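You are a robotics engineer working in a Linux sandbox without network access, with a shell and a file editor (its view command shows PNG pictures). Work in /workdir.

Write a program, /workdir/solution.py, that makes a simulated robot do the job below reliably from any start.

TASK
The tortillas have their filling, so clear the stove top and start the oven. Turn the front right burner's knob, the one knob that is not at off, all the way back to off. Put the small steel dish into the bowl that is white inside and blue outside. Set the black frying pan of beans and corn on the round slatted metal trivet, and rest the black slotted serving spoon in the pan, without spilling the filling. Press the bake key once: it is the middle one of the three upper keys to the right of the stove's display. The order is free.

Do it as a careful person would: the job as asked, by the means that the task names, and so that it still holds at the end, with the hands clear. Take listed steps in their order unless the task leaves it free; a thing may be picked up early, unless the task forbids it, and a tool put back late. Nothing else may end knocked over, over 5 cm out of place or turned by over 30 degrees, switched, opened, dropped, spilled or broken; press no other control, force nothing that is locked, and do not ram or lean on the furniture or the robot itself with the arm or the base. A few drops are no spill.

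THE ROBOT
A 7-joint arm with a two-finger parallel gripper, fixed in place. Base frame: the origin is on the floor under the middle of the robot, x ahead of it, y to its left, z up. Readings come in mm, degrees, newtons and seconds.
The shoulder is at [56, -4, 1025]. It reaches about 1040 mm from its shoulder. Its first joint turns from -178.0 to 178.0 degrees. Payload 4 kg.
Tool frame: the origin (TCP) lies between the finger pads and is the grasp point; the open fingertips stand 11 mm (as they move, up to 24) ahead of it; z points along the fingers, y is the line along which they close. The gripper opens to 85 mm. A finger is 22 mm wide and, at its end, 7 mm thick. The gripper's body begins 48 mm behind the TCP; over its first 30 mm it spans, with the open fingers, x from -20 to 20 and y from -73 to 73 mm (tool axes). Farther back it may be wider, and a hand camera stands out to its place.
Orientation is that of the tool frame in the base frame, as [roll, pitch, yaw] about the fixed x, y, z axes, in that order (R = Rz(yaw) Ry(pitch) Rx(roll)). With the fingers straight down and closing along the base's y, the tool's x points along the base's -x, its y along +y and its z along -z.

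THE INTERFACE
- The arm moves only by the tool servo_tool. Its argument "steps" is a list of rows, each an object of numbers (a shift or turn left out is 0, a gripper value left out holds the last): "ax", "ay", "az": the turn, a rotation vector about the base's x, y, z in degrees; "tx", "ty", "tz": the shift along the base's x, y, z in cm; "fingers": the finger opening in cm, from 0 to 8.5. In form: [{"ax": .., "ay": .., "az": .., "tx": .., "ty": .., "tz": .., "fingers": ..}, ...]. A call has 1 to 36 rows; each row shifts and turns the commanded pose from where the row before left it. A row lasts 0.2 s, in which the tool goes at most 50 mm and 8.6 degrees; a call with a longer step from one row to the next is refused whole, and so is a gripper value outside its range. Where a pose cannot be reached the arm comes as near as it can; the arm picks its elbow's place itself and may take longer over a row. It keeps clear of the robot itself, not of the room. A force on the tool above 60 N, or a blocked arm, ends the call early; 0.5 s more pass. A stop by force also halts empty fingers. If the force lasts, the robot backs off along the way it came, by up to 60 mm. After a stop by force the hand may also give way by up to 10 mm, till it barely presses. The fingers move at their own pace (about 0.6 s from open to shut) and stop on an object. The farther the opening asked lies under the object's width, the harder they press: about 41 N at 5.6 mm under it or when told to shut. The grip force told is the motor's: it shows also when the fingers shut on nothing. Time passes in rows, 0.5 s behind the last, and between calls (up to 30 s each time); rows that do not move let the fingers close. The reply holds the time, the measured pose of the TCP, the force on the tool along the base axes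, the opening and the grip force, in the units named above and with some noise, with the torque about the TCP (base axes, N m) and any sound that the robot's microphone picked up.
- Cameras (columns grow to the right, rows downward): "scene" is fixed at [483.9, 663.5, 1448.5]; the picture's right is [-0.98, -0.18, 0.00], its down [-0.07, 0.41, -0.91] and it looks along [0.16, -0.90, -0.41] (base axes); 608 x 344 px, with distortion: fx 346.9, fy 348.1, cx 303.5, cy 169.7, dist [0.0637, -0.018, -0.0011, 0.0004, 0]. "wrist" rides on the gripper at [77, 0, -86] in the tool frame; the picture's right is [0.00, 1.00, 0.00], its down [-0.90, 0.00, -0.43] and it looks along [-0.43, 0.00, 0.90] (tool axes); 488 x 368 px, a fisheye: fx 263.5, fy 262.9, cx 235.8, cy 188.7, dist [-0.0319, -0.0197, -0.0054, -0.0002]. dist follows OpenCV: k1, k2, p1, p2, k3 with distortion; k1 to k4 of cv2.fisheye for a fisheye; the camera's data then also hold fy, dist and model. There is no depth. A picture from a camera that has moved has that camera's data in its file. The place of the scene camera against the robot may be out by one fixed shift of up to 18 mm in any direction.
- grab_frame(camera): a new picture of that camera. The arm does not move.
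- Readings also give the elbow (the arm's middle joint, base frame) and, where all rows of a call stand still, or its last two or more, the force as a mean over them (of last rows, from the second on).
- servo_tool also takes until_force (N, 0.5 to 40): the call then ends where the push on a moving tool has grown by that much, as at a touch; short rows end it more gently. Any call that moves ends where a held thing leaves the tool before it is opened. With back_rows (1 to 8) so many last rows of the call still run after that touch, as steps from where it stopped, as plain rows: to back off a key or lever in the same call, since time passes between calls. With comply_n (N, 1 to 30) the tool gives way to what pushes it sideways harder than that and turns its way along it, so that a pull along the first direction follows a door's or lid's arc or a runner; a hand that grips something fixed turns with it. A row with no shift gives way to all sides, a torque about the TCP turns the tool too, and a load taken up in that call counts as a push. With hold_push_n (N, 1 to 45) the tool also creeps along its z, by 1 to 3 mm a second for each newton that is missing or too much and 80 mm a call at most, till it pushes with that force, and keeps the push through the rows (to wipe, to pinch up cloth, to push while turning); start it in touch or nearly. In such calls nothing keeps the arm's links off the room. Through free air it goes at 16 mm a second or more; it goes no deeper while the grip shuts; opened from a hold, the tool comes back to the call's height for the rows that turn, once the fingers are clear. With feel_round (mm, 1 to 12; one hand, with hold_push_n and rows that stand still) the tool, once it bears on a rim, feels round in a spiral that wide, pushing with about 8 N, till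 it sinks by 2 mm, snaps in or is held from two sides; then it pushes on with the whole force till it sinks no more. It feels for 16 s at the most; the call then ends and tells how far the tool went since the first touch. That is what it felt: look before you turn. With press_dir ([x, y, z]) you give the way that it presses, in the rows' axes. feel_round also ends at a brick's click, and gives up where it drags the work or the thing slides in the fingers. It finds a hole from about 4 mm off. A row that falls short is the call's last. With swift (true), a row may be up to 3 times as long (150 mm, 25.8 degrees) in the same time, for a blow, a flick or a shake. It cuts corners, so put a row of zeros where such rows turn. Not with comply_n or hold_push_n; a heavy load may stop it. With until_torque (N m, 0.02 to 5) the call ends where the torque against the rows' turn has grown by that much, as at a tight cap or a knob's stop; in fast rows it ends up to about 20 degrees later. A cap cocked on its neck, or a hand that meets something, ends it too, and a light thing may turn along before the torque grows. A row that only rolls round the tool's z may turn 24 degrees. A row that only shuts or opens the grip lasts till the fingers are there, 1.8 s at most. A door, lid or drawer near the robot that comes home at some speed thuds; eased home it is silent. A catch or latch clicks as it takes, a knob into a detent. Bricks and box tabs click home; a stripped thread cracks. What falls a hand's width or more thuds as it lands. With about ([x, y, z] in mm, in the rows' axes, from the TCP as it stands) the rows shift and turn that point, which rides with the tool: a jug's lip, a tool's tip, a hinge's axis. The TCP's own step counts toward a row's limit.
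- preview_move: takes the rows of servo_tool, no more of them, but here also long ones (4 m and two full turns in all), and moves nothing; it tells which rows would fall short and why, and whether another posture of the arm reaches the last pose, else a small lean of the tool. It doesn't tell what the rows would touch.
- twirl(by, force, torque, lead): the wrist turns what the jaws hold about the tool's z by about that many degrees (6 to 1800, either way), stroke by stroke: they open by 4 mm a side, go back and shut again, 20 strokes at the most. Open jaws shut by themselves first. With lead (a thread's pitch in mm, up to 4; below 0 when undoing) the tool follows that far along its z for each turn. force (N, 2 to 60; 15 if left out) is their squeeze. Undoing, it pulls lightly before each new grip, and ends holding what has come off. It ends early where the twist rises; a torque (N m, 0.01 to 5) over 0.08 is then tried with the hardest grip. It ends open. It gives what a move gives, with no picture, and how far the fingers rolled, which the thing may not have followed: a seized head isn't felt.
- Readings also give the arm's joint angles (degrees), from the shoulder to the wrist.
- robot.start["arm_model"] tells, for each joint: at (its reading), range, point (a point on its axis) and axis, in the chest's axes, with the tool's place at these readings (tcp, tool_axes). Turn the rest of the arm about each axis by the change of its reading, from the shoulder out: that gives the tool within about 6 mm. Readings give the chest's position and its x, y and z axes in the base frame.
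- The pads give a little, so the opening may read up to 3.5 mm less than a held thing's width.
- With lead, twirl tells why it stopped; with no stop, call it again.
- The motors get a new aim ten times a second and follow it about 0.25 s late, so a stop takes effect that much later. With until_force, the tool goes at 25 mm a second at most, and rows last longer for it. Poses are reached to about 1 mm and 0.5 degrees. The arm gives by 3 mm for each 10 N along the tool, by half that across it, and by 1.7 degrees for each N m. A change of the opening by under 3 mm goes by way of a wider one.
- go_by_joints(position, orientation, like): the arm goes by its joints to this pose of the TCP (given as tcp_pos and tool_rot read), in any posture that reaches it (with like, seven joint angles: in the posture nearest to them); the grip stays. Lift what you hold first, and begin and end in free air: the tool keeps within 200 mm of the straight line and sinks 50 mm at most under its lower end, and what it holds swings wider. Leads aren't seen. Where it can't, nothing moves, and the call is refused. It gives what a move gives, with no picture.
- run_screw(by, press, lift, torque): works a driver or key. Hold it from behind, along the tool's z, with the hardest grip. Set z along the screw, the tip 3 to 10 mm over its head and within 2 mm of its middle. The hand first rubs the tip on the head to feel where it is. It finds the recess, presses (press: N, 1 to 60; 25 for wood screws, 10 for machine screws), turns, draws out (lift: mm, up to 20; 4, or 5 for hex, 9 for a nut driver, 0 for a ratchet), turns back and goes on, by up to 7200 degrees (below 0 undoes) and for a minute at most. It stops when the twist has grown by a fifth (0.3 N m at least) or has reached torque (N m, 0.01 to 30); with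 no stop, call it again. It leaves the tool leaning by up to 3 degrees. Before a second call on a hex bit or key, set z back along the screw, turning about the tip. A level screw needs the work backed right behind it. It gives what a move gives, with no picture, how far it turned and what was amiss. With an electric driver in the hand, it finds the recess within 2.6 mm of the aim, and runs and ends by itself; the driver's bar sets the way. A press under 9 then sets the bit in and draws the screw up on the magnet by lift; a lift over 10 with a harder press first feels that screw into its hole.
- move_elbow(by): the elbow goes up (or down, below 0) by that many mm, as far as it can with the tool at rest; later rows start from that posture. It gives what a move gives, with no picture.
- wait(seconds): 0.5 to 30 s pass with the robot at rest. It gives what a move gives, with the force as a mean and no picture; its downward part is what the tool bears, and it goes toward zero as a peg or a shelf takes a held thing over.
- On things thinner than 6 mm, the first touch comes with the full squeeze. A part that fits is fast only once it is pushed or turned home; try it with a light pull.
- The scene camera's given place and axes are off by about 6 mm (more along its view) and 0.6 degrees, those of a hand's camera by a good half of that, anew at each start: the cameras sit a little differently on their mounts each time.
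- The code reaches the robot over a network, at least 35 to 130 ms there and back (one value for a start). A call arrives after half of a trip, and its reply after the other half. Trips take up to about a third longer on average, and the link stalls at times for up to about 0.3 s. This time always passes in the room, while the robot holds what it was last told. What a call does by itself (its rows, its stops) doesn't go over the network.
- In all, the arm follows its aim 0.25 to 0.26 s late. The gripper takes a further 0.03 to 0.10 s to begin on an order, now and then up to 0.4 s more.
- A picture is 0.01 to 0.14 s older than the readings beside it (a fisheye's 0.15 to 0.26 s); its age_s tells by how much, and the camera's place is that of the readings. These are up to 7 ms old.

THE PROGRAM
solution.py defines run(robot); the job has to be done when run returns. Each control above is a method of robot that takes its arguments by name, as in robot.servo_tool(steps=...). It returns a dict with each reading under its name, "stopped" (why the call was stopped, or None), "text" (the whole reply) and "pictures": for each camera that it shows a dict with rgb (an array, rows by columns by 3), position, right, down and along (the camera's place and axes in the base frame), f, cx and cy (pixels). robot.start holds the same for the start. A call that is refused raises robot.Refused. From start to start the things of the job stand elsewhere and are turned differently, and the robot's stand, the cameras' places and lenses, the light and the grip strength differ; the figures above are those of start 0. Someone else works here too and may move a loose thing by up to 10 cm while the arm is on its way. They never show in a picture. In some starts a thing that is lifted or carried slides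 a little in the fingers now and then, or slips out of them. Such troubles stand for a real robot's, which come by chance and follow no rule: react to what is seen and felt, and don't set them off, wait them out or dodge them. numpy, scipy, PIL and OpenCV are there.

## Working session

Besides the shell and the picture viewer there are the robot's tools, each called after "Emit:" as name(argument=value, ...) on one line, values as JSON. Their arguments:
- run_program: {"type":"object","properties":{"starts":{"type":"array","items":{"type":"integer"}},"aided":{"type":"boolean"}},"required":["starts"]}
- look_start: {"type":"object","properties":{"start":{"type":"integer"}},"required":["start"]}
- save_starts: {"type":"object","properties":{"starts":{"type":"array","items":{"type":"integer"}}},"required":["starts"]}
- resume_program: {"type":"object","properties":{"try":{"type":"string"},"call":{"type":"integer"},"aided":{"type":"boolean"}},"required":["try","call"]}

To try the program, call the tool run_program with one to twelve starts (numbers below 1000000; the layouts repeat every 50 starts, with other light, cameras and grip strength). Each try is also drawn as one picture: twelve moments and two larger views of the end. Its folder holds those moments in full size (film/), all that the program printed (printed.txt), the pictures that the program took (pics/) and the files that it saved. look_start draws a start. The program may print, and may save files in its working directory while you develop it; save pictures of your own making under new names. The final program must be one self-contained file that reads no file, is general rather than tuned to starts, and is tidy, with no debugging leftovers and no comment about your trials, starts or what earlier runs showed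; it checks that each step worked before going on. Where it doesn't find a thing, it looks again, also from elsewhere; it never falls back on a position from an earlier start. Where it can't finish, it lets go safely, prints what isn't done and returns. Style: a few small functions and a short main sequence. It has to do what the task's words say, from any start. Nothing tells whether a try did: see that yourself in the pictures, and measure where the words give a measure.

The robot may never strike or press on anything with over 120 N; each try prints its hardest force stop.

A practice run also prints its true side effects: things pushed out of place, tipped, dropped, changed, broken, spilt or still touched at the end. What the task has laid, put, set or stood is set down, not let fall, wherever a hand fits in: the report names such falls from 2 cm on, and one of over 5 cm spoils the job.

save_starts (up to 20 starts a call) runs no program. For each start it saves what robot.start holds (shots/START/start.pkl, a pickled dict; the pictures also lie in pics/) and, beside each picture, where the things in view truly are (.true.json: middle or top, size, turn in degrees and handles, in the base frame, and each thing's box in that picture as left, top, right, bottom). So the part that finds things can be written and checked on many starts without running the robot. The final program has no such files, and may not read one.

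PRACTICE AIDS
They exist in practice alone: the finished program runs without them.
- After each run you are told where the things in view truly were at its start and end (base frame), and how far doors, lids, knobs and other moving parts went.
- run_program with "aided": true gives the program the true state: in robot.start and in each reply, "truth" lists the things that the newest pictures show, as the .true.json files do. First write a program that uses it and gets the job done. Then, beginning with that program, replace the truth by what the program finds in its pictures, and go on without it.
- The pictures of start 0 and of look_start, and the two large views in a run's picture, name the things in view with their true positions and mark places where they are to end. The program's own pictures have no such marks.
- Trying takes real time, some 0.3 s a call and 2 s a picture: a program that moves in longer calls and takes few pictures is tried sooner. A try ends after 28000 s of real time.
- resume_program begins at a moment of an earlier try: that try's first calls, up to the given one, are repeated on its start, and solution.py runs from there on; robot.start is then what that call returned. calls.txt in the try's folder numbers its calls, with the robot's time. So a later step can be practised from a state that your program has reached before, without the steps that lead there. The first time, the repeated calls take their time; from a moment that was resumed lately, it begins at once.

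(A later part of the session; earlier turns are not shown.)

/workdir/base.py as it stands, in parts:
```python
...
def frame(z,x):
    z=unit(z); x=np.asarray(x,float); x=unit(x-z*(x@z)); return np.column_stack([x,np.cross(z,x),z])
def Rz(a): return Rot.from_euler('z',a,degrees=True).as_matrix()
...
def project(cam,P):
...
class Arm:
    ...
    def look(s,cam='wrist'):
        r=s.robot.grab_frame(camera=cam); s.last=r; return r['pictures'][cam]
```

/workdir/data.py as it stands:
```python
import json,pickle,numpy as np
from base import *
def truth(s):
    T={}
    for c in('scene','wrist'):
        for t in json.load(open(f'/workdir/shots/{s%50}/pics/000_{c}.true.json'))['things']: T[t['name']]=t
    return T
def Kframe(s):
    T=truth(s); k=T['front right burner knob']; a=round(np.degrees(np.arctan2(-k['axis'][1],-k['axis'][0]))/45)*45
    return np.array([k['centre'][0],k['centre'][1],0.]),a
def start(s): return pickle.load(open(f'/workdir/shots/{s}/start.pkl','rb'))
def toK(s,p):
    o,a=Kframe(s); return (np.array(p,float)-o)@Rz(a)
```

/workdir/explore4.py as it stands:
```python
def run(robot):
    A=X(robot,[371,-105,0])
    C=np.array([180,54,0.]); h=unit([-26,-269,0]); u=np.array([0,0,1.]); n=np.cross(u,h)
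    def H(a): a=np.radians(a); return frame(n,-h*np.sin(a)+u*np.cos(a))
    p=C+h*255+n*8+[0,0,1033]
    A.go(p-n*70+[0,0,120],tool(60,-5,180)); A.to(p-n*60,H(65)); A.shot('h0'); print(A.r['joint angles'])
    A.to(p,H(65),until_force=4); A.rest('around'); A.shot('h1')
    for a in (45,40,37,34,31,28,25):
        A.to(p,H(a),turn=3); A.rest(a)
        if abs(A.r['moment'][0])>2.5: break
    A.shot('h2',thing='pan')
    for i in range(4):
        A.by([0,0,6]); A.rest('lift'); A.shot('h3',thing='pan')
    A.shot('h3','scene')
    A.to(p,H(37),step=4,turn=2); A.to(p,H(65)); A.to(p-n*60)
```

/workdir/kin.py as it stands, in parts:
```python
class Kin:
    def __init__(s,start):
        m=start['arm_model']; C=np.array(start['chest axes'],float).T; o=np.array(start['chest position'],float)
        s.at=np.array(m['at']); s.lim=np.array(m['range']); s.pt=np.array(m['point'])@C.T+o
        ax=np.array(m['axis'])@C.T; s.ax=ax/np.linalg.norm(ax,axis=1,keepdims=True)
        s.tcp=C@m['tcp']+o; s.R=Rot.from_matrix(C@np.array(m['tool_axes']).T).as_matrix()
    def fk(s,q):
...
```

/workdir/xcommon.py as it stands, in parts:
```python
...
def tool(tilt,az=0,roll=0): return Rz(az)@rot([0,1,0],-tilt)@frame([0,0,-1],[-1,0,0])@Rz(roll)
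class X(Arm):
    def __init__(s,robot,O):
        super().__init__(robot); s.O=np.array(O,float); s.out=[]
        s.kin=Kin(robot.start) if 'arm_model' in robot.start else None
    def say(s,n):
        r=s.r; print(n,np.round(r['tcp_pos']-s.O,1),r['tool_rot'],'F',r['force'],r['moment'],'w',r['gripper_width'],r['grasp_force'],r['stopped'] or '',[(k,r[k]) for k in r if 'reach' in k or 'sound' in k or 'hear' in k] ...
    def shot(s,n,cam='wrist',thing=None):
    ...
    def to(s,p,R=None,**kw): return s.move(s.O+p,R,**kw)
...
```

View /tmp/a.png

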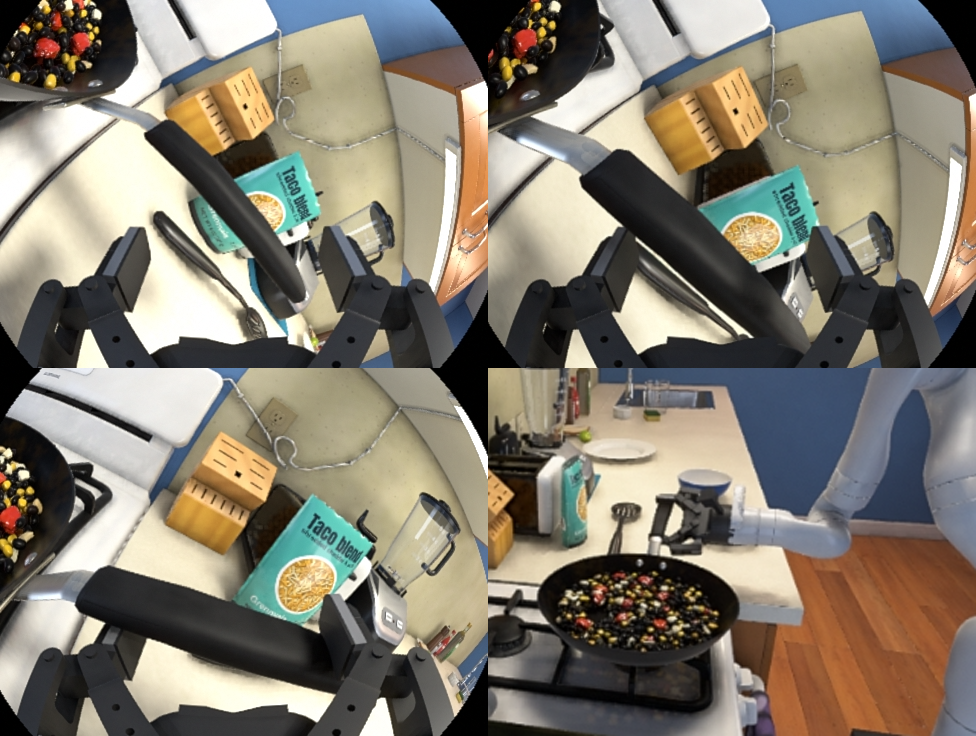

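```bash
cd /workdir
mkdir -p src; cat > src/a_core.py <<'E'
"""Clear the stove top and start the oven.

Lengths are in mm and angles in degrees; poses are 4 x 4 matrices. Once the stove is found, all
places are in the kitchen frame: its origin is on the floor under the front right knob, x points
into the stove, y to the left and z up.
"""
import itertools

import cv2
import numpy as np
from scipy.optimize import least_squares, minimize
from scipy.spatial import cKDTree
from scipy.spatial.transform import Rotation

X, Y, Z = np.eye(3)
CAMERA = np.array([77.0, 0.0, -86.0])       # the wrist camera in the tool frame
CAMERA_TILT = 25.5
COUNTER_Z, STOVE_Z, GRATE_Z = 915.0, 912.0, 946.0

# What stands in the kitchen, as boxes: x from, x to, y from, y to, z from, z to.
FURNITURE = np.array([
    [-122, 700, -2500, -120, 0, COUNTER_Z],
    [12, 700, -112, 625, 0, STOVE_Z],
    [-75, 12, -100, 610, 500, 792],         # oven handle and towel
    [-20, 12, 53, 540, 812, 864],           # the other knobs
    [56, 530, -66, 180, 900, GRATE_Z],
    [10, 515, 305, 620, 940, 975],          # baking sheet
    [56, 530, 330, 575, 900, GRATE_Z],
    [570, 700, -112, 625, 900, 1085],       # back panel
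    [588, 700, -112, 625, 1085, 1205],
    [333, 400, -427, -287, 900, 1108],      # bag of cheese
    [400, 700, -545, -335, 900, 1115],      # toaster
    [385, 700, -810, -585, 900, 1345],      # blender
    [480, 700, -295, -150, 900, 1105],      # knife block
    [340, 700, -2500, -130, 1340, 2200],    # wall cupboards
    [680, 900, -2500, 2000, 0, 2500],       # wall
], float)


class Trouble(Exception):
    """A step did not work out."""


# ---------------------------------------------------------------- geometry

def unit(v):
    return np.asarray(v, float) / np.linalg.norm(v, axis=-1, keepdims=True)


def heading(azimuth):
    a = np.radians(azimuth)
    return np.stack([np.cos(a), np.sin(a), np.zeros_like(a)], -1)


def azimuth_of(v):
    return np.degrees(np.arctan2(v[1], v[0]))


def wrap(angle):
    return (angle + 180) % 360 - 180


def shift(offset):
    pose = np.eye(4)
    pose[:3, 3] = offset
    return pose


def turn(axis, angle):
    pose = np.eye(4)
    pose[:3, :3] = Rotation.from_rotvec(unit(axis) * angle, degrees=True).as_matrix()
    return pose


def standing(place, azimuth):
    """The pose of a thing at that place, turned about the vertical."""
    return shift(place) @ turn(Z, azimuth)


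def pointing(place, azimuth, tilt, roll=0.0):
    """A tool pose: fingers down, then swung up by tilt toward azimuth. At roll 0 the camera is on top."""
    return standing(place, azimuth) @ turn(Y, -tilt) @ turn(X, 180) @ turn(Z, roll)


def apply(pose, points):
    return np.asarray(points, float) @ np.swapaxes(pose[..., :3, :3], -1, -2) + pose[..., None, :3, 3].reshape(
        pose.shape[:-2] + (1,) * (pose.ndim > 2) + (3,))


def difference(a, b):
    """The shift and the rotation vector that lead from pose a to pose b."""
    spin = Rotation.from_matrix(b[..., :3, :3] @ np.swapaxes(a[..., :3, :3], -1, -2))
    return b[..., :3, 3] - a[..., :3, 3], spin.as_rotvec(degrees=True)


def between(a, b, step, angle):
    """Evenly spaced poses after a, up to b. Both may be stacks of poses."""
    offset, spin = difference(a, b)
    count = int(np.ceil(max(np.linalg.norm(offset, axis=-1).max() / step,
                            np.linalg.norm(spin, axis=-1).max() / angle, 1e-3)))
    poses = []
    for part in np.arange(1, count + 1) / count:
        pose = a.copy()
        pose[..., :3, :3] = Rotation.from_rotvec(spin * part, degrees=True).as_matrix() @ a[..., :3, :3]
        pose[..., :3, 3] += offset * part
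        poses.append(pose)
    return poses


def ring(radius, z, count=48):
    return heading(np.arange(count) * 360 / count) * radius + z * Z


def shell(profile, spacing=6.0):
    """Points on a round vessel, from its (radius, height) profile."""
    rings = [ring(r, z, int(2 * np.pi * r / spacing) + 1)
             for a, b in zip(profile, profile[1:])
             for r, z in np.linspace(a, b, int(np.hypot(*np.subtract(a, b)) / spacing) + 2)]
    return np.vstack(rings)


def hand_balls(opening):
    """Balls (x, y, z, radius) in the tool frame that fill out the hand."""
    half = opening / 2
    tip = np.sqrt(57.5 ** 2 - (half - 5.7) ** 2) - 33
    side = [[7, half + 4, tip - 4, 4], [-7, half + 4, tip - 4, 4], [6, half + 5, tip - 17, 6],
            [-6, half + 5, tip - 17, 6], [0, half + 8, tip - 32, 12], [0, half + 21, tip - 50, 12],
            [0, half / 2 + 43, tip - 68, 11], [0, 60, -70, 12], [9, half / 2 + 9, -45, 11],
            [-9, half / 2 + 9, -45, 11], [0, 14, -82, 30], [55, 25, -165, 25]]
    middle = [[0, 0, -118, 40], [0, 0, -165, 46], [0, 0, -215, 46], [0, 0, -265, 46],
              [80, 0, -94, 25], [55, 0, -125, 20]]
    return np.vstack([side, np.multiply(side, [1, -1, 1, 1]), middle])


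# ---------------------------------------------------------------- the arm

class Arm:
    """The robot, with a model of its joints and of what is around it."""

    def __init__(self, robot):
        self.robot, self.reading = robot, robot.start
        self.to_base = np.eye(4)
        self.boxes = np.array([[100.0, 2000, -2000, 2000, 0, 1060]])    # kept clear till the stove is found
        self.things = {}                                                # name: points on its surface
        self.camera_error = np.zeros(3)
        self.aim = self.pose
        model = robot.start["arm_model"]
        chest = shift(robot.start["chest position"])
        chest[:3, :3] = np.transpose(robot.start["chest axes"])
        self.rest_angles, self.limits = np.array(model["at"]), np.array(model["range"])
        self.pivots = apply(chest, model["point"])
        self.axes = unit(np.array(model["axis"]) @ chest[:3, :3].T)
        self.rest_pose = shift(model["tcp"])
        self.rest_pose[:3, :3] = Rotation.from_matrix(np.transpose(model["tool_axes"])).as_matrix()
        self.rest_pose = chest @ self.rest_pose

    def work_in(self, kitchen):
        """From now on use the frame whose pose in the present frame is given."""
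        self.to_base = self.to_base @ kitchen
        self.aim = np.linalg.inv(kitchen) @ self.aim
        self.boxes = FURNITURE

    @property
    def pose(self):
        pose = shift(self.reading["tcp_pos"])
        pose[:3, :3] = Rotation.from_euler("xyz", self.reading["tool_rot"], degrees=True).as_matrix()
        return np.linalg.inv(self.to_base) @ pose

    @property
    def angles(self):
        return np.array(self.reading["joint angles"], float)

    @property
    def opening(self):
        return self.reading["gripper_width"]

    @property
    def shoulder(self):
        return apply(np.linalg.inv(self.to_base), self.pivots[1])

    def bearing(self, place):
        return azimuth_of(np.asarray(place) - self.shoulder)

    # -------- kinematics and planning

    def forward(self, angles):
        """Tool poses, joint places and joint axes for a stack of postures."""
        chain = np.tile(np.linalg.inv(self.to_base), (len(angles), 1, 1))
        places, axes = [], []
        for pivot, axis, change in zip(self.pivots, self.axes, (angles - self.rest_angles).T):
            places.append(chain[:, :3, :3] @ pivot + chain[:, :3, 3])
            axes.append(chain[:, :3, :3] @ axis)
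            chain[:, :3, :3] = chain[:, :3, :3] @ Rotation.from_rotvec(np.outer(change, axis), degrees=True).as_matrix()
            chain[:, :3, 3] = places[-1] - chain[:, :3, :3] @ pivot
        return chain @ self.rest_pose, np.stack(places, 1), np.stack(axes, 1)

    def inverse(self, goals, angles, rounds):
        """Postures near the given ones that reach the goals, and by how much they miss them."""
        for _ in range(rounds):
            poses, places, axes = self.forward(angles)
            offset, spin = difference(poses, goals)
            error = np.hstack([offset / 300, np.radians(spin)])
            jacobian = np.concatenate([np.cross(axes, poses[:, None, :3, 3] - places) / 300, axes], 2)
            square = jacobian.transpose(0, 2, 1) @ jacobian + 5e-4 * np.eye(6)
            change = np.degrees(jacobian @ np.linalg.solve(square, error[..., None]))[..., 0]
            change /= np.maximum(1, np.abs(change).max(1, keepdims=True) / 25)
            angles = np.clip(angles + change, self.limits[:, 0] + 1, self.limits[:, 1] - 1)
        return angles, 300 * np.linalg.norm(error, axis=1)

    def gaps(self, centres, radii):
        """How far balls are from the furniture and from the loose things."""
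        gap = np.full(centres.shape[:-1], 60.0) + radii
        for box in self.boxes:
            out = np.maximum(box[0::2] - centres, centres - box[1::2])
            gap = np.minimum(gap, np.linalg.norm(np.maximum(out, 0), axis=-1) + np.minimum(out.max(-1), 0))
        if self.things:
            tree = cKDTree(np.vstack(list(self.things.values())))
            gap = np.minimum(gap, tree.query(centres, distance_upper_bound=90)[0])
        return gap - radii

    def hand_gaps(self, poses, balls):
        return self.gaps(apply(poses, balls[:, :3]), balls[:, 3])

    def arm_gaps(self, angles, balls):
        """The gaps of the forearm to the room, and of the hand to the robot's own column."""
        poses, places, _ = self.forward(angles)
        forearm = np.linspace(places[:, 3], places[:, 5], 5, axis=1)
        spots = np.concatenate([apply(poses, balls[:, :3]), forearm[:, -1:]], 1) - self.shoulder
        spots[..., 2] = np.maximum(spots[..., 2] - 30, 0)
        own = np.linalg.norm(spots, axis=-1) - np.append(balls[:, 3], 46) - 65
        return np.hstack([self.gaps(forearm, 60.0), own.min(1, keepdims=True)])

    @staticmethod
    def crowding(gaps):
        """A cost that rises steeply as gaps close."""
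        return np.exp(-np.maximum(gaps, -60) / 6).sum(-1)

    def plan(self, paths, opening, costs=0.0, held=(), stay=False):
        """Choose among paths (lists of poses) the one that the arm follows best.

        Returns its number and the posture in which to begin; with stay, that is the present one.
        """
        balls = np.vstack([hand_balls(opening), np.reshape(held, (-1, 4))])
        paths = np.array(paths)
        dense = [paths[:, 0]]
        for a, b in zip(paths.swapaxes(0, 1), paths.swapaxes(0, 1)[1:]):
            dense += between(a, b, 35, 10)
        gaps = np.min([self.hand_gaps(poses, balls) for poses in dense], 0)
        costs = costs + 10 * self.crowding(gaps)
        order = [i for i in np.argsort(costs) if gaps[i].min() > -2]
        best = (np.inf, None, None)
        for first in range(0, len(order), 40):
            if costs[order[first]] + 30 > best[0]:
                break
            best = min(best, self.best_posture(order[first:first + 40], dense, costs, balls, stay), key=lambda b: b[0])
        if best[1] is None:
            raise Trouble("the arm finds no free way there")
        return best[1], best[2]

    def best_posture(self, numbers, dense, costs, balls, stay):
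        """Follow the numbered paths from several postures; gives the best cost, number and posture."""
        seeds = [self.angles]
        if not stay:
            ahead = azimuth_of(apply(self.to_base, dense[0][numbers[0], :3, 3]) - self.pivots[0])
            seeds += [[ahead + swing, 30, swing, 80, a5, a6, a7] for swing in (-35, 0, 35)
                      for a5, a6 in ((0, 60), (0, -50), (-90, 70), (90, 70)) for a7 in (-110, 0, 110)]
        number = np.repeat(numbers, len(seeds))
        start, miss = self.inverse(dense[0][number], np.tile(seeds, (len(numbers), 1)), 25)
        number, start = number[miss < 2], start[miss < 2]
        angles, strain = start, np.zeros(len(start))
        for poses in dense:
            if not len(number):
                break
            reached, miss = self.inverse(poses[number], angles, 5)
            gaps = self.arm_gaps(reached, balls)
            room = np.minimum(reached - self.limits[:, 0], self.limits[:, 1] - reached)
            strain = np.maximum(strain, 10 * self.crowding(gaps) + 60 * np.exp(-room / 8).sum(1)
                                + 0.2 * np.abs(reached[:, 2]) + np.maximum(-10 - reached[:, 1], 0)
                                + np.maximum(np.abs(reached - angles).max(1) - 15, 0))
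            good = (miss < 2) & (gaps.min(1) > 0)
            number, start, angles, strain = number[good], start[good], reached[good], strain[good]
        if not len(number):
            return np.inf, None, None
        total = costs[number] + strain + 0.05 * np.abs(start - self.angles).max(1)
        return total.min(), number[total.argmin()], start[total.argmin()]

    def joint_path(self, goal, balls):
        """Postures from the present one to the goal, with a detour where the straight way is tight."""
        start = self.angles
        detours = np.random.default_rng(0).normal(size=(120, 7)) * [15, 20, 15, 20, 20, 30, 15]
        detours[0] = 0
        part = np.linspace(0, 1, 25)[:, None, None]
        ways = start + part * (goal - start) + np.sqrt(np.sin(np.pi * part).clip(0)) * detours
        ways = np.clip(ways, self.limits[:, 0], self.limits[:, 1])
        gaps = np.array([np.hstack([self.hand_gaps(self.forward(angles)[0], balls), self.arm_gaps(angles, balls)])
                         for angles in ways[1:-1]])
        best = np.argmin(self.crowding(gaps - 25).sum(0) + 0.05 * np.linalg.norm(detours, axis=1))
        if gaps[:, best].min() < 0:
            raise Trouble("the arm finds no free way there")
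        return ways[:, best]

    # -------- moving

    def travel(self, pose, posture, held=()):
        """Go through free air to a pose, arriving in the given posture."""
        way = self.joint_path(posture, np.vstack([hand_balls(self.opening), np.reshape(held, (-1, 4))]))
        for angles in way[1:-1]:
            if np.abs(angles - self.angles).max() > 30 and np.abs(angles - posture).max() > 12:
                try:
                    self.go_by_joints(self.forward(angles[None])[0][0], angles)
                except self.robot.Refused:
                    continue
        try:
            self.go_by_joints(pose, posture)
        except self.robot.Refused as refusal:
            raise Trouble(f"the arm refused a move: {refusal}") from None

    def go_by_joints(self, pose, posture):
        goal = self.to_base @ pose
        self.reading = self.robot.go_by_joints(
            position=goal[:3, 3].tolist(), like=posture.tolist(),
            orientation=Rotation.from_matrix(goal[:3, :3]).as_euler("xyz", degrees=True).tolist())
        self.aim = self.pose if self.reading["stopped"] else pose
        if self.reading["stopped"]:
            raise Trouble(f"a move was stopped: {self.reading['stopped']}")

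    def begin(self, paths, opening, costs=0.0, held=()):
        """Choose one of the paths, go to its first pose and return its number."""
        number, posture = self.plan(paths, opening, costs, held)
        self.travel(paths[number][0], posture, held)
        return number

    def move(self, *poses, step=30.0, angle=6.0, touch=None):
        """Go in straight lines through the poses. With touch (N), stop at one and return True."""
        rows, last = [], self.aim
        for goal in poses:
            for pose in between(last, goal, step, angle):
                offset, spin = difference(self.to_base @ last, self.to_base @ pose)
                rows.append(dict(zip(("tx", "ty", "tz", "ax", "ay", "az"), np.append(offset / 10, spin).tolist())))
                last = pose
        guard = {"until_force": touch} if touch else {}
        for first in range(0, len(rows), 36):
            self.reading = self.robot.servo_tool(steps=rows[first:first + 36], **guard)
            stopped = self.reading["stopped"]
            if stopped or "out of reach" in self.reading["text"]:
                self.aim = self.pose
                if touch and stopped and "as much as was asked" in stopped:
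                    return True
                raise Trouble(f"a move was stopped: {stopped or 'out of reach'}")
        self.aim = last
        return False

    def grip(self, opening):
        self.reading = self.robot.servo_tool(steps=[{"fingers": opening / 10}])
        return self.opening

    def load(self):
        """The mean force and moment on the resting tool."""
        self.reading = self.robot.wait(seconds=0.6)
        spin = self.to_base[:3, :3]
        return np.array(self.reading["force"]) @ spin, np.array(self.reading["moment"]) @ spin

    def picture(self, camera="wrist"):
        data = self.robot.grab_frame(camera=camera)["pictures"][camera]
        error = self.pose[:3, :3] @ self.camera_error if camera == "wrist" else np.zeros(3)
        return View(data, np.linalg.inv(self.to_base), error)


E
cat > src/b_vision.py <<'E'
# ---------------------------------------------------------------- seeing

class View:
    """A picture with its camera, placed in the working frame."""

    def __init__(self, data, frame, error):
        self.data, self.rgb = data, data["rgb"]
        self.position = apply(frame, data["position"]) + error
        self.axes = np.array([data["right"], data["down"], data["along"]]) @ frame[:3, :3].T


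E
cat > offline.py <<'E'
"""fake robot for offline planning tests"""
import numpy as np, pickle, data
def load(*parts):
    g={}
    exec(compile('\n'.join(open(f'/workdir/src/{p}.py').read() for p in parts),'sol','exec'),g); return g
class Fake:
    class Refused(Exception): pass
    def __init__(s,n): s.start=data.start(n%50)
def arm(g,n):
    A=g['Arm'](Fake(n)); o,a=data.Kframe(n); A.work_in(g['standing'](o,a)); return A
E
cat > /tmp/dishopt.py <<'E'
import sys; sys.path.insert(0,'/workdir')
import offline,numpy as np
g=offline.load('a_core','b_vision'); globals().update(g)
np.set_printoptions(suppress=True,precision=1,linewidth=150)
A=offline.arm(g,0)
BOWL=[(0,923),(27,923),(44,934),(57,949),(66,966),(72,982)]
DISH=shell([(0,0),(26,0),(35,10),(42,23)],8)
bowl=shell(BOWL,2.5); tree=cKDTree(bowl)
prof=np.array(BOWL,float)
balls=hand_balls(3)
rng=np.random.default_rng(0)
flare=28
# grasp in the dish frame: rim point on -x side; tool leans by beta along the wall
def grasp(beta,fl=flare,depth=13):
    T=shift([-42,0,23])@turn(Y,-fl)@turn(X,beta)@turn(X,180)@turn(Z,90)
    return T@shift([0,0,depth-24])
for beta in (0,20,35,50,60):
  G=grasp(beta); D=np.linalg.inv(G); dp=apply(D,DISH); dc=apply(D,[0,0,10]); da=D[:3,2]
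  for tilt in (20,35,45,52,58):
    best=[]
    for roll in range(-180,180,10):
        T=pointing([0,0,0],0,tilt,roll); dt=np.degrees(np.arccos((T[:3,:3]@da)[2]))
        if dt>42: continue
        c=apply(T,dc); P=apply(T,dp)-c; B=apply(T,balls[:,:3])-c
        for dx in range(-12,19,6):
          for dy in range(-12,13,6):
            p=P+[dx,dy,0]; z=(np.interp(np.hypot(p[:,0],p[:,1]),prof[:,0],prof[:,1])-p[:,2]).max()
            zd=z
            while (tree.query(B+[dx,dy,z])[0]-balls[:,3]).min()<3: z+=2
            best.append((z-933+dt*.15,z-933,z-zd,dt,roll,dx,dy,-c[0]+dx))
    print(beta,tilt,np.array(min(best)) if best else None)
E
python3 /tmp/dishopt.py
```

```text
0 20 [ 12.4   9.8   0.   17.7  50.   12.    0.  -24.7]
0 35 [ 20.1  14.2   0.   39.6 170.    6.    0.  -22.6]
0 45 [ 34.6  29.    4.   37.8  30.   18.   12.  -22.8]
0 52 [ 53.8  48.   34.   38.6  40.    6.    0.  -39.5]
0 58 [ 66.   60.1  36.   39.4  50.    0.   12.  -48.4]
20 20 [ 10.3   7.6   0.   18.3 150.   -6.    0.  -25.7]
20 35 [ 14.4  10.5   0.   26.2 170.   -6.    6.  -24.9]
20 45 [ 16.7  12.    0.   31.3 170.   18.    0.   -6.9]
20 52 [  20.9   14.7    0.    41.5 -180.     0.     6.   -25.2]
20 58 [ 29.4  23.3   0.   40.4 170.   12.  -12.  -19.5]
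35 20 [ 13.2   9.6   0.   23.7 140.    0.   -6.  -18.3]
35 35 [ 12.5   9.1   0.   22.3 170.  -12.    6.  -22.9]
35 45 [ 14.7  11.3   2.   22.8 170.   12.    0.   -5.2]
35 52 [ 17.   13.2   0.   25.5 170.   12.   -6.   -9.3]
35 58 [  18.5   13.1    0.    35.6 -180.    12.     0.    -9.5]
50 20 [ 18.6  13.2   0.   35.5 150.  -12.  -12.  -17.7]
50 35 [ 13.2   9.8   0.   22.8 160.    0.   -6.   -8.1]
50 45 [ 13.7  10.5   0.   21.6 170.   -6.   -6.  -15.1]
50 52 [ 14.5  11.5   0.   20.2 170.    6.   -6.   -7.3]
50 58 [  15.7   11.4    0.    29.  -180.     6.     0.    -7.7]
60 20 None
60 35 [ 17.4  12.5   0.   32.8 170.  -12.   -6.   -9.9]
60 45 [ 14.6  10.7   0.   25.5 170.   -6.   -6.   -9.8]
60 52 [  15.7   11.4    0.    29.  -180.   -12.     6.   -16.3]
60 58 [  15.2   11.     0.    28.1 -180.     0.     0.    -8.2]
```

```bash
cd /workdir
python3 - <<'E'
import pickle,cv2,numpy as np
from base import *
from scipy.optimize import minimize
from scipy.ndimage import map_coordinates as mc
import data
# pan rim from many start pictures: outward brightness step
V=[]
for s in range(40):
    o,a=data.Kframe(s); st=data.start(s)
    V.append((st['pictures']['wrist'],o,Rz(a)))
t=np.radians(np.arange(0,360,4)); e=np.c_[np.cos(t),np.sin(t),0*t]
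G=[np.sqrt(cv2.GaussianBlur(c['rgb'].mean(2),(0,0),.7)) for c,_,_ in V]
def sc(v):
    tot=0
    for (c,o,R),g in zip(V,G):
        f=lambda r: mc(g,project(c,o+(e*r+[v[0],v[1],v[2]])@R.T)[:,::-1].T,order=1)
        tot+=np.clip(f(v[3]+2)-f(v[3]-2),0,4).mean()
    return -tot/40
for z,r in((990,150),(1000,156),(985,156)):
    m=minimize(sc,[180,56,z,r],method='Nelder-Mead',options=dict(initial_simplex=np.array([180,56,z,r])+np.vstack([np.zeros(4),np.eye(4)*5]),maxfev=200)); print(m.x,m.fun)
E
cat > src/c_steps.py <<'E'
# ---------------------------------------------------------------- the steps

def view_poses(arm, place, distances, lowest=30):
    """Poses from which the wrist camera sees a place, and how obliquely each of them looks."""
    sight = turn(Y, 8 - CAMERA_TILT)[:3, 2]
    poses, slants = [], []
    for distance, swing, slant, roll in itertools.product(distances, (-25, 0, 25), range(0, 91 - lowest, 10), (0, 180)):
        tilt = slant + (CAMERA_TILT - 8) * (1 if roll == 0 else -1)
        poses.append(pointing(place, arm.bearing(place) + swing, tilt, roll) @ shift(-CAMERA - distance * sight))
        slants.append(slant + 0.1 * abs(swing) + 0.1 * abs(distance - distances[0]))
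    return poses, np.array(slants)


def look_at(arm, place, distances=(330, 280, 400)):
    poses, slants = view_poses(arm, place, distances)
    arm.begin([[pose] for pose in poses], 85, slants)
    return arm.picture()


def turn_knob_off(arm):
    """Push the right end of the knob's bar down, then pinch the bar upright."""
    def on_knob(knob, right, up, tilt):
        return pointing(knob - right * Y + up * KNOB_UP, 0, tilt, 180) @ shift([14, 0, -24])

    knob, tilts = KNOB, np.array([4, 8, 12, 16, 20])
    arm.grip(0)
    tilt = tilts[arm.begin([[on_knob(knob, 0, up, t) + shift(-15 * X * (up > 0)) - np.eye(4) for up in (190, 60, -14)]
                            for t in tilts], 50, 2 * tilts)]
    arm.move(on_knob(knob - 15 * X, 0, 60, tilt))
    knob, angle = find_knob(arm)
    arc = [on_knob(knob, 7.5 + 14 * np.cos(a) + 6 * np.sin(a), 6 * np.cos(a) - 14 * np.sin(a), tilt)
           for a in np.radians(np.arange(0, 76, 15))]
    arm.move(shift(12 * KNOB_UP) @ arc[0])
    arm.move(*arc, touch=15)
    arm.move(on_knob(knob, 20, 0, tilt), on_knob(knob, 20, 40, tilt), on_knob(knob, 0, 40, tilt))
    find_knob(arm)
    arm.grip(56)
    arm.move(on_knob(knob, 0, -14, tilt), touch=8)
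    arm.grip(7)
    arm.load()
    arm.grip(40)
    arm.move(on_knob(knob - 15 * X, 0, 60, tilt))
    find_knob(arm)
    arm.move(on_knob(knob - 15 * X, 0, 190, tilt))


def rim_pinch(side, lean, flare):
    """A tool pose in the dish's frame that pinches its rim, leaning along the wall, camera up."""
    return (turn(Z, side) @ shift([-DISH_R, 0, DISH_H]) @ turn(Y, -flare) @ turn(X, lean) @ turn(X, 180)
            @ turn(Z, -90 * np.sign(lean)) @ shift([0, 0, -13]))


def pick_dish(arm):
    """Pinch the dish's rim and lift it. Returns the dish's pose in the tool frame."""
    dish = find_dish(arm)
    options = list(itertools.product(range(-180, 180, 10), (-50, -42, -35, 35, 42, 50), (28, 18)))
    pinches = [dish @ rim_pinch(*option) for option in options]
    paths = [[shift(90 * Z) @ pinch @ shift(-40 * Z), pinch @ shift(-40 * Z), pinch] for pinch in pinches]
    number = arm.begin(paths, 22, np.array([abs(abs(lean) - 42) + 2 * (28 - flare) for _, lean, flare in options]))
    print("dish option", options[number])
    arm.grip(22)
    arm.move(paths[number][1])
    arm.picture()
    arm.move(pinches[number], touch=6)
    arm.grip(0)
    arm.picture()
    arm.move(shift(30 * Z) @ arm.aim, step=10)
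    arm.move(paths[number][0])
    arm.picture()
    return np.linalg.inv(rim_pinch(*options[number][:2], 28))


def lower_into_bowl(arm, bowl, in_hand):
    """Paths that bring the held dish down into the bowl, and what each costs."""
    centre, wall = bowl[:3, 3], np.array(BOWL, float)
    points = apply(in_hand, shell(DISH, 10))
    paths, costs = [], []
    for swing, tilt, roll in itertools.product((-15, 0, 15), range(25, 65, 5), range(-50, 51, 10)):
        pose = pointing([0, 0, 0], arm.bearing(centre) + swing, tilt, roll)
        slope = np.degrees(np.arccos((pose @ in_hand)[2, 2]))
        for ahead in (0, 8) if slope < 36 else ():
            placed = shift(ahead * heading(arm.bearing(centre)) - apply(pose @ in_hand, DISH_H / 2 * Z)) @ pose
            spots = apply(placed, points)
            height = (np.interp(np.hypot(spots[:, 0], spots[:, 1]), *wall.T) - spots[:, 2]).max()
            for spare in (0, 8, 16):
                paths.append([shift(centre + (height + up) * Z) @ placed for up in (150, spare)])
                costs.append(2 * (height + 2 * spare) + 0.5 * slope)
    return paths, np.array(costs)


def dish_into_bowl(arm):
    bowl = find_bowl(arm)
    in_hand = pick_dish(arm)
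    held = np.c_[apply(in_hand, ring(DISH_R - 12, DISH_H / 2, 8)), np.full(8, 12)]
    paths, costs = lower_into_bowl(arm, bowl, in_hand)
    number, posture = arm.plan(paths, 10, costs)
    above, low = paths[number]
    arm.travel(above, posture, held)
    arm.picture()
    arm.move(shift(25 * Z) @ low)
    arm.move(shift(-4 * Z) @ low, touch=2)
    arm.picture()
    arm.grip(16)
    arm.move(arm.aim @ shift(-25 * Z), step=10)
    arm.move(above)
    arm.picture()


def spoon_into_pan(arm):
    pan = find_pan(arm)
    spoon = find_spoon(arm)
    options = list(itertools.product(range(-50, 51, 10), range(-20, 21, 10), (0, 180)))
    pinches = [spoon @ shift(SPOON_GRIP) @ turn(X, across) @ pointing([0, 0, 0], 0, along, roll) @ shift(-14 * Z)
               for along, across, roll in options]
    paths = [[shift(150 * Z) @ pinch, shift(50 * Z) @ pinch, pinch] for pinch in pinches]
    number = arm.begin(paths, 36, np.array([0.3 * abs(along) + 1.5 * abs(across) for along, across, _ in options]))
    print("spoon option", options[number])
    arm.grip(36)
    arm.move(paths[number][1])
    arm.picture()
    arm.move(pinches[number], touch=6)
    arm.grip(0)
    arm.picture()
    in_hand = np.linalg.inv(arm.aim) @ spoon
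    arm.move(shift(30 * Z) @ arm.aim, step=10)
    arm.move(paths[number][0])
    arm.picture()
    held = np.c_[apply(in_hand, SPOON[:, :3]), SPOON[:, 3]]
    sides = np.arange(-60, 61, 15)
    rests = [pan @ turn(Z, side) @ SPOON_AT_REST @ np.linalg.inv(in_hand) for side in sides]
    number, posture = arm.plan([[shift(130 * Z) @ rest, rest] for rest in rests], 25, 0.5 * np.abs(sides))
    print("spoon side", sides[number])
    arm.travel(shift(130 * Z) @ rests[number], posture, held)
    arm.picture()
    arm.move(shift(25 * Z) @ rests[number])
    arm.move(shift(-20 * Z) @ rests[number], touch=2)
    arm.picture()
    arm.grip(30)
    arm.move(shift(130 * Z) @ rests[number])
    arm.picture()


def hook(pan, roll, back=0.0, up=0.0):
    """The tool lying level across the pan's handle, its fingers rolled up from level by that angle."""
    return (shift(up * Z) @ pan @ shift(HOOK + (8 - back) * Y) @ turn(Y, -roll)
            @ pointing([0, 0, 0], 90, 90))


def carry_path(pan, goal):
    """Hook the pan, carry it to the goal and unhook it."""
    over = shift((pan[2, 3] - goal[2, 3]) * Z) @ goal
    carried = [hook(pose, HOOKED, up=20) for pose in [pan] + between(pan, over, np.linalg.norm(over[:3, 3] - pan[:3, 3]) / 5.5, 360)]
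    return ([hook(pan, 62, back=45, up=90), hook(pan, 62, back=45), hook(pan, 62)] + carried
            + [hook(goal, HOOKED), hook(goal, 58), hook(goal, 58, back=42), hook(goal, 58, back=42, up=90)])


def plan_carry(arm, pan, trivet, twists):
    """How far to turn the pan on its burner, and which way its handle points on the trivet."""
    options, paths, costs = [], [], []
    for twist, handle in itertools.product(twists, range(-180, -30, 10)):
        start = pan @ turn(Z, twist)
        goal = standing(trivet[:3, 3] + TRIVET_H * Z - 15 * heading(handle), handle)
        overhang = max(0, FURNITURE[0, 0] - apply(goal, HANDLE[-1, :3])[0])
        options.append((twist, goal))
        paths.append(carry_path(start, goal))
        costs.append(abs(twist) + 30 * (twist != 0) + 0.2 * overhang)
    number, posture = arm.plan(paths, 85, np.array(costs))
    return *options[number], posture


def twist_pan(arm, pan, twist):
    """Turn the pan on its burner by pinching its handle from above."""
    options = list(itertools.product((0, 15, 30), (0, 180)))
    paths = []
    for tilt, roll in options:
        pinch = shift(HOOK) @ pointing([0, 0, 0], 0, tilt, roll) @ shift(-8 * Z)
        arc = [pan @ turn(Z, part) @ pinch for part in np.linspace(0, twist, 7)]
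        paths.append([shift(90 * Z) @ arc[0]] + arc + [shift(90 * Z) @ arc[-1]])
    path = paths[arm.begin(paths, 65, np.array([tilt for tilt, _ in options]))]
    arm.grip(65)
    arm.move(path[1], touch=6)
    arm.grip(0)
    arm.move(*path[2:-1], step=10)
    arm.grip(65)
    arm.move(path[-1])


def pan_onto_trivet(arm):
    trivet = find_trivet(arm)
    pan = find_pan(arm)
    del arm.things["pan"], arm.things["handle"]
    twist, goal, posture = plan_carry(arm, pan, trivet, (0, -20, -10, 10, 15, 20, 25, 30))
    print("twist", twist, "goal", goal[:3, 3], azimuth_of(goal[:3, 0]))
    if twist:
        note_pan(arm, pan)
        del arm.things["handle"]
        twist_pan(arm, pan, twist)
        pan = find_pan(arm)
        del arm.things["pan"], arm.things["handle"]
        _, goal, posture = plan_carry(arm, pan, trivet, (0,))
    path = carry_path(pan, goal)
    note_pan(arm, pan)
    arm.grip(85)
    arm.travel(path[0], posture)
    arm.move(path[1])
    arm.picture()
    arm.move(path[2], touch=5)
    arm.move(hook(pan, HOOKED), angle=3)
    arm.load()
    arm.move(hook(pan, HOOKED - 5, up=8), angle=1)
    arm.load()
    arm.move(hook(pan, HOOKED - 5, up=27), step=6)
    arm.load()
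    arm.picture()
    arm.picture("scene")
    sag = np.linalg.inv(path[3]) @ arm.aim
    arm.move(*[pose @ sag for pose in path[4:-4]], step=12, angle=2)
    arm.picture()
    arm.picture("scene")
    arm.move(path[-4] @ sag, step=5)
    arm.load()
    arm.move(path[-4], angle=1)
    arm.load()
    arm.move(path[-3], angle=3)
    arm.move(*path[-2:])
    note_pan(arm, goal)
    look_at(arm, goal[:3, 3])


def press_bake_key(arm):
    def facing(key, swing, roll, gap):
        return pointing(key, swing, 78, roll) @ shift((-24 - gap) * Z)

    arm.grip(0)
    options = list(itertools.product((0, -10, 10, -20, 20), (0, 180)))
    swing, roll = options[arm.begin([[facing(KEY, swing, roll, gap) for gap in (110, 10)] for swing, roll in options],
                                    0, np.array([abs(swing) for swing, _ in options]))]
    arm.move(facing(KEY, swing, roll, 60))
    key = find_key(arm)
    arm.move(facing(key, swing, roll, 12))
    arm.picture()
    arm.move(facing(key, swing, roll, -8), touch=5, step=2)
    arm.move(facing(key, swing, roll, 110))
    arm.picture()


def run(robot):
    arm = Arm(robot)
    find_kitchen(arm)
    find_pan(arm)
    for step in (turn_knob_off, dish_into_bowl, spoon_into_pan, pan_onto_trivet, press_bake_key):
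        try:
            step(arm)
        except Trouble as trouble:
            print(step.__name__, "not done:", trouble)
E
cat >> src/b_vision.py <<'E'
KNOB = np.array([-1.0, 0.0, 838.0])          # where the knob's bar rises from its disc
KNOB_UP = unit([0.13, 0, 0.99])
KEY = np.array([588.0, 190.0, 1144.0])
DISH_R, DISH_H = 42.0, 23.0
DISH = [(0, 0), (26, 0), (35, 10), (DISH_R, DISH_H)]
BOWL = [(0, 8), (27, 8), (44, 19), (57, 34), (66, 51), (72, 67)]
TRIVET_R, TRIVET_H = 90.0, 18.0
PAN_R, PAN_H = 152.0, 45.0
PAN = [(0, 15), (115, 15), (140, 25), (PAN_R, PAN_H)]
HANDLE = np.array([[165, 0, 50, 10], [180, 0, 62, 10], [205, 0, 74, 12], [230, 0, 81, 13], [255, 0, 87, 14],
                   [280, 0, 92, 15], [305, 0, 96, 16], [325, 0, 98, 16], [345, 0, 99, 14]], float)
HOOK = np.array([255.0, 0.0, 87.0])
HOOKED = 37.0
SPOON = np.array([[-160, 0, 7, 12], [-130, 0, 12, 13], [-100, 0, 16, 13], [-70, 0, 21, 12], [-40, 0, 25, 8],
                  [-10, 0, 28, 7], [20, 0, 29, 7], [50, 0, 27, 7], [85, 0, 13, 14], [120, -25, 12, 16],
                  [120, 25, 12, 16], [155, 0, 12, 17]], float)
SPOON_GRIP = np.array([-10.0, 0.0, 28.0])
SPOON_AT_REST = shift([35, 0, 12]) @ turn(Y, 4) @ shift([-120, 0, 0])


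def note_pan(arm, pan):
    arm.things["pan"] = apply(pan, shell(PAN, 8))
    arm.things["handle"] = apply(pan, np.vstack([ball[:3] + ring(ball[3], z, 12) for ball in HANDLE for z in (-7, 7)]))


E
cat > src/d_dev.py <<'E'
# ---- development only: logging and picture store
import pickle as _pk, sys as _sys
np.set_printoptions(suppress=True, precision=1, linewidth=200)
_LOG=open('log.txt','w'); _PICS=[]; _TRUTH={}
def _log(*a): print(*a,file=_LOG,flush=True)
def _where():
    f=_sys._getframe(2); n=[]
    while f and f.f_code.co_name not in('run','_run0'):
        if not f.f_code.co_name.startswith(('_','<')): n.append(f'{f.f_code.co_name}:{f.f_lineno}')
        f=f.f_back
    return '<'.join(n[:4])
class _Rob:
    def __init__(s,r): s._r=r; s.start=r.start; s.Refused=r.Refused; s.n=0; s.arm=None; s._t(r.start)
    def _t(s,r):
        for t in r.get('truth') or []: _TRUTH[t['name']]=t
    def __getattr__(s,name):
        def call(**k):
            s.n+=1
            try: r=getattr(s._r,name)(**k)
            except s.Refused as e: _log(s.n,name,'REFUSED',e,_where()); raise
            s._t(r); A=s.arm; B=A.to_base
            if name=='grab_frame':
                _PICS.append(dict(n=s.n,where=_where(),cam=k['camera'],data=r['pictures'][k['camera']],to_base=B.copy(),tcp=A.pose,w=A.opening,truth=dict(_TRUTH) if r.get('truth') else None,err=A.camera_error.copy()))
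                _log(s.n,'PIC',len(_PICS)-1,k['camera'],_where())
            elif 'tcp_pos' in r:
                known={'stopped','text','clock','tcp_pos','tool_rot','force','moment','gripper_width','grasp_force','joint angles','elbow',"joints allow a turn about the tool's z of",'chest position','chest axes','truth','pictures'}
                _log(s.n,name[:5],'t%.0f'%r['clock'],apply(np.linalg.inv(B),r['tcp_pos']),'F',np.array(r['force'])@B[:3,:3],'M',np.round(np.array(r['moment'])@B[:3,:3],2).tolist(),'w',r['gripper_width'],r['grasp_force'],'q',np.round(r['joint angles']).astype(int),(r['stopped'] or '')[:70],{a:b for a,b in r.items() if a not in known} or '',_where())
            return r
        return call
_init0=Arm.__init__
def _init(s,robot): robot.arm=s; _init0(s,robot)
Arm.__init__=_init
_run0=run
def run(robot):
    try: _run0(_Rob(robot))
    finally: _pk.dump(_PICS,open('pics.pkl','wb'))
E
cat > src/e_truth.py <<'E'
# ---- development only: finders from the truth
def _K(arm,p): return apply(np.linalg.inv(arm.to_base),p)
def _az(arm): return azimuth_of(arm.to_base[:3,0])
def find_kitchen(arm):
    k=_TRUTH['front right burner knob']; arm.work_in(standing([*k['centre'][:2],0],round(azimuth_of(-np.array(k['axis']))/45)*45))
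    if arm.pose[2,3]<1200: arm.move(shift(100*Z)@arm.aim)
    note_pan(arm,standing([180,56,946],-95.5))
def _see(arm,name,guess,d=(330,280,400)):
    t=_TRUTH.get(name)
    look_at(arm,_K(arm,t.get('centre',t.get('top'))) if t else np.array(guess,float),d); t=_TRUTH[name]
    return _K(arm,t.get('centre',t.get('top'))),t['yaw']-_az(arm),t
def find_knob(arm): arm.picture(); print('knob',_TRUTH['front right burner knob']['now']); return KNOB,_TRUTH['front right burner knob']['now']
def find_key(arm): arm.picture(); return KEY
def find_dish(arm):
    p,a,t=_see(arm,'small steel dish',[420,250,920],(250,200,300)); return shift([p[0],p[1],STOVE_Z+1])
def find_bowl(arm):
    p,a,t=_see(arm,'leftover bowl',[50,-700,950]); b=shift([p[0],p[1],COUNTER_Z]); arm.things['bowl']=apply(b,shell(BOWL,4)); return b
def find_trivet(arm):
    p,a,t=_see(arm,'trivet',[30,-350,920]); return shift([p[0],p[1],COUNTER_Z])
def find_spoon(arm):
    p,a,t=_see(arm,'black slotted spoon',[259,-410,920]); h=_K(arm,t['handles'][0]); return standing([p[0],p[1],COUNTER_Z],azimuth_of(p-h))
def find_pan(arm):
    look_at(arm,np.array([170,-40,990.]),(400,340)); t=_TRUTH['frying pan']; p=_K(arm,t['centre']); h=_K(arm,t['handles'][0])
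    a=azimuth_of(h-p)+8.7; c=p-101*heading(a); pan=standing([c[0],c[1],GRATE_Z],a-5.5); note_pan(arm,pan); return pan
E
cat > build.sh <<'E'
#!/bin/bash
# build.sh final | dev | truth
cd /workdir/src
case $1 in
final) cat a_core.py b_vision.py c_steps.py > ../solution.py;;
dev) cat a_core.py b_vision.py c_steps.py d_dev.py > ../solution.py;;
truth) cat a_core.py b_vision.py c_steps.py d_dev.py e_truth.py > ../solution.py;;
esac
python3 -c "compile(open('/workdir/solution.py').read(),'s','exec')"
E
chmod +x build.sh; ./build.sh truth
```

```text
[176.44452277  51.28789324 995.48284407 155.99423793] -1.8096148069857438
[176.43523859  51.29805383 995.48771724 155.99728105] -1.8096078698947085
[176.44615677  51.28794808 995.48146819 155.99357916] -1.8096133268386236
```

Emit:
run_program(starts=[1], aided=true)

```text
start 1: the program ran to its end; ended at 210 s after 118 calls; force stops 0; side effects: frying pan is still touched; picture: runs/009_start1/film.png
truly, at the start (base frame, mm): front right burner knob middle [371.0, -105.0, 838.0], turned to 90.0 degrees (shut 0.0, open 180.0); small steel dish middle [803.0, 151.0, 924.0], turned -57.0 degrees; leftover bowl top [424.0, -828.0, 923.0], turned 13.0 degrees; frying pan middle [551.0, -150.0, 999.0], turned -90.0 degrees; trivet middle [389.0, -553.0, 924.0], turned 113.0 degrees; black slotted spoon middle [598.0, -653.0, 930.0], turned -89.0 degrees; bake key middle [960.0, 85.0, 1144.0], slid to -0.0 (shut 0.0, open 2.0); front tortilla middle [539.0, 348.0, 951.0]
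truly, at the end (base frame, mm): front right burner knob middle [371.0, -105.0, 838.0], turned to 3.1 degrees (shut 0.0, open 180.0); small steel dish middle [422.0, -833.0, 935.0], turned -95.0 degrees; frying pan middle [441.0, -613.0, 989.0], turned -105.0 degrees; trivet middle [389.0, -553.0, 924.0], turned 113.0 degrees; black slotted spoon middle [456.0, -433.0, 979.0], turned -82.0 degrees; bake key middle [960.0, 85.0, 1144.0], slid to -0.0 (shut 0.0, open 2.0); cereal bowl middle [424.0, -828.0, 949.0], turned 13.0 degrees; narrow cupboard drawer middle [497.0, -990.0, 778.0], slid to 0.0 (shut 0.0, open 475.0); top drawer middle [497.0, -490.0, 778.0], slid to 0.0 (shut 0.0, open 475.0); blender power key middle [781.0, -750.0, 1011.0], slid to -0.0 (shut 0.0, open 2.0); blender pulse key middle [781.0, -810.0, 1011.0], slid to -0.0 (shut 0.0, open 2.0); browning dial middle [779.0, -588.0, 964.0], turned to 100.0 degrees (shut 0.0, open 240.0)
truly, parts that move: front right burner knob turns from 0 (shut) to 180 (open) degrees: 90 at the start, 0.5 to 90 on the way, 3.1 at the end; bake key slides from 0 (shut) to 2 (open) mm: -0 at the start, -0 to -0 on the way, -0 at the end; back right burner knob turns from 0 (shut) to 180 (open) degrees: 0 at the start, 0 to 0 on the way, 0 at the end; top drawer slides from 0 (shut) to 475 (open) mm: 0 at the start, 0 to 0 on the way, 0 at the end; back left burner knob turns from 0 (shut) to 180 (open) degrees: 0 at the start, 0 to 0 on the way, 0 at the end; oven door turns from 0 (shut) to 88 (open) degrees: -0 at the start, -0 to -0 on the way, -0 at the end; second drawer slides from 0 (shut) to 475 (open) mm: 0 at the start, 0 to 0 on the way, 0 at the end; blender power key slides from 0 (shut) to 2 (open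) mm: -0 at the start, -0 to -0 on the way, -0 at the end
knob 90.0
knob 17.2
knob 3.1
dish option (40, -42, 28)
spoon option (50, 0, 0)
spoon side 30
twist 0 goal [  23.1 -433.9  933. ] -109.99999999999999
pan_onto_trivet not done: a move was stopped: stopped in row 12: the arm was blocked (hand on something outside); the commanded pose is now the measured one
press_bake_key not done: a move was stopped: the arm was blocked; the commanded pose is now the measured one
```

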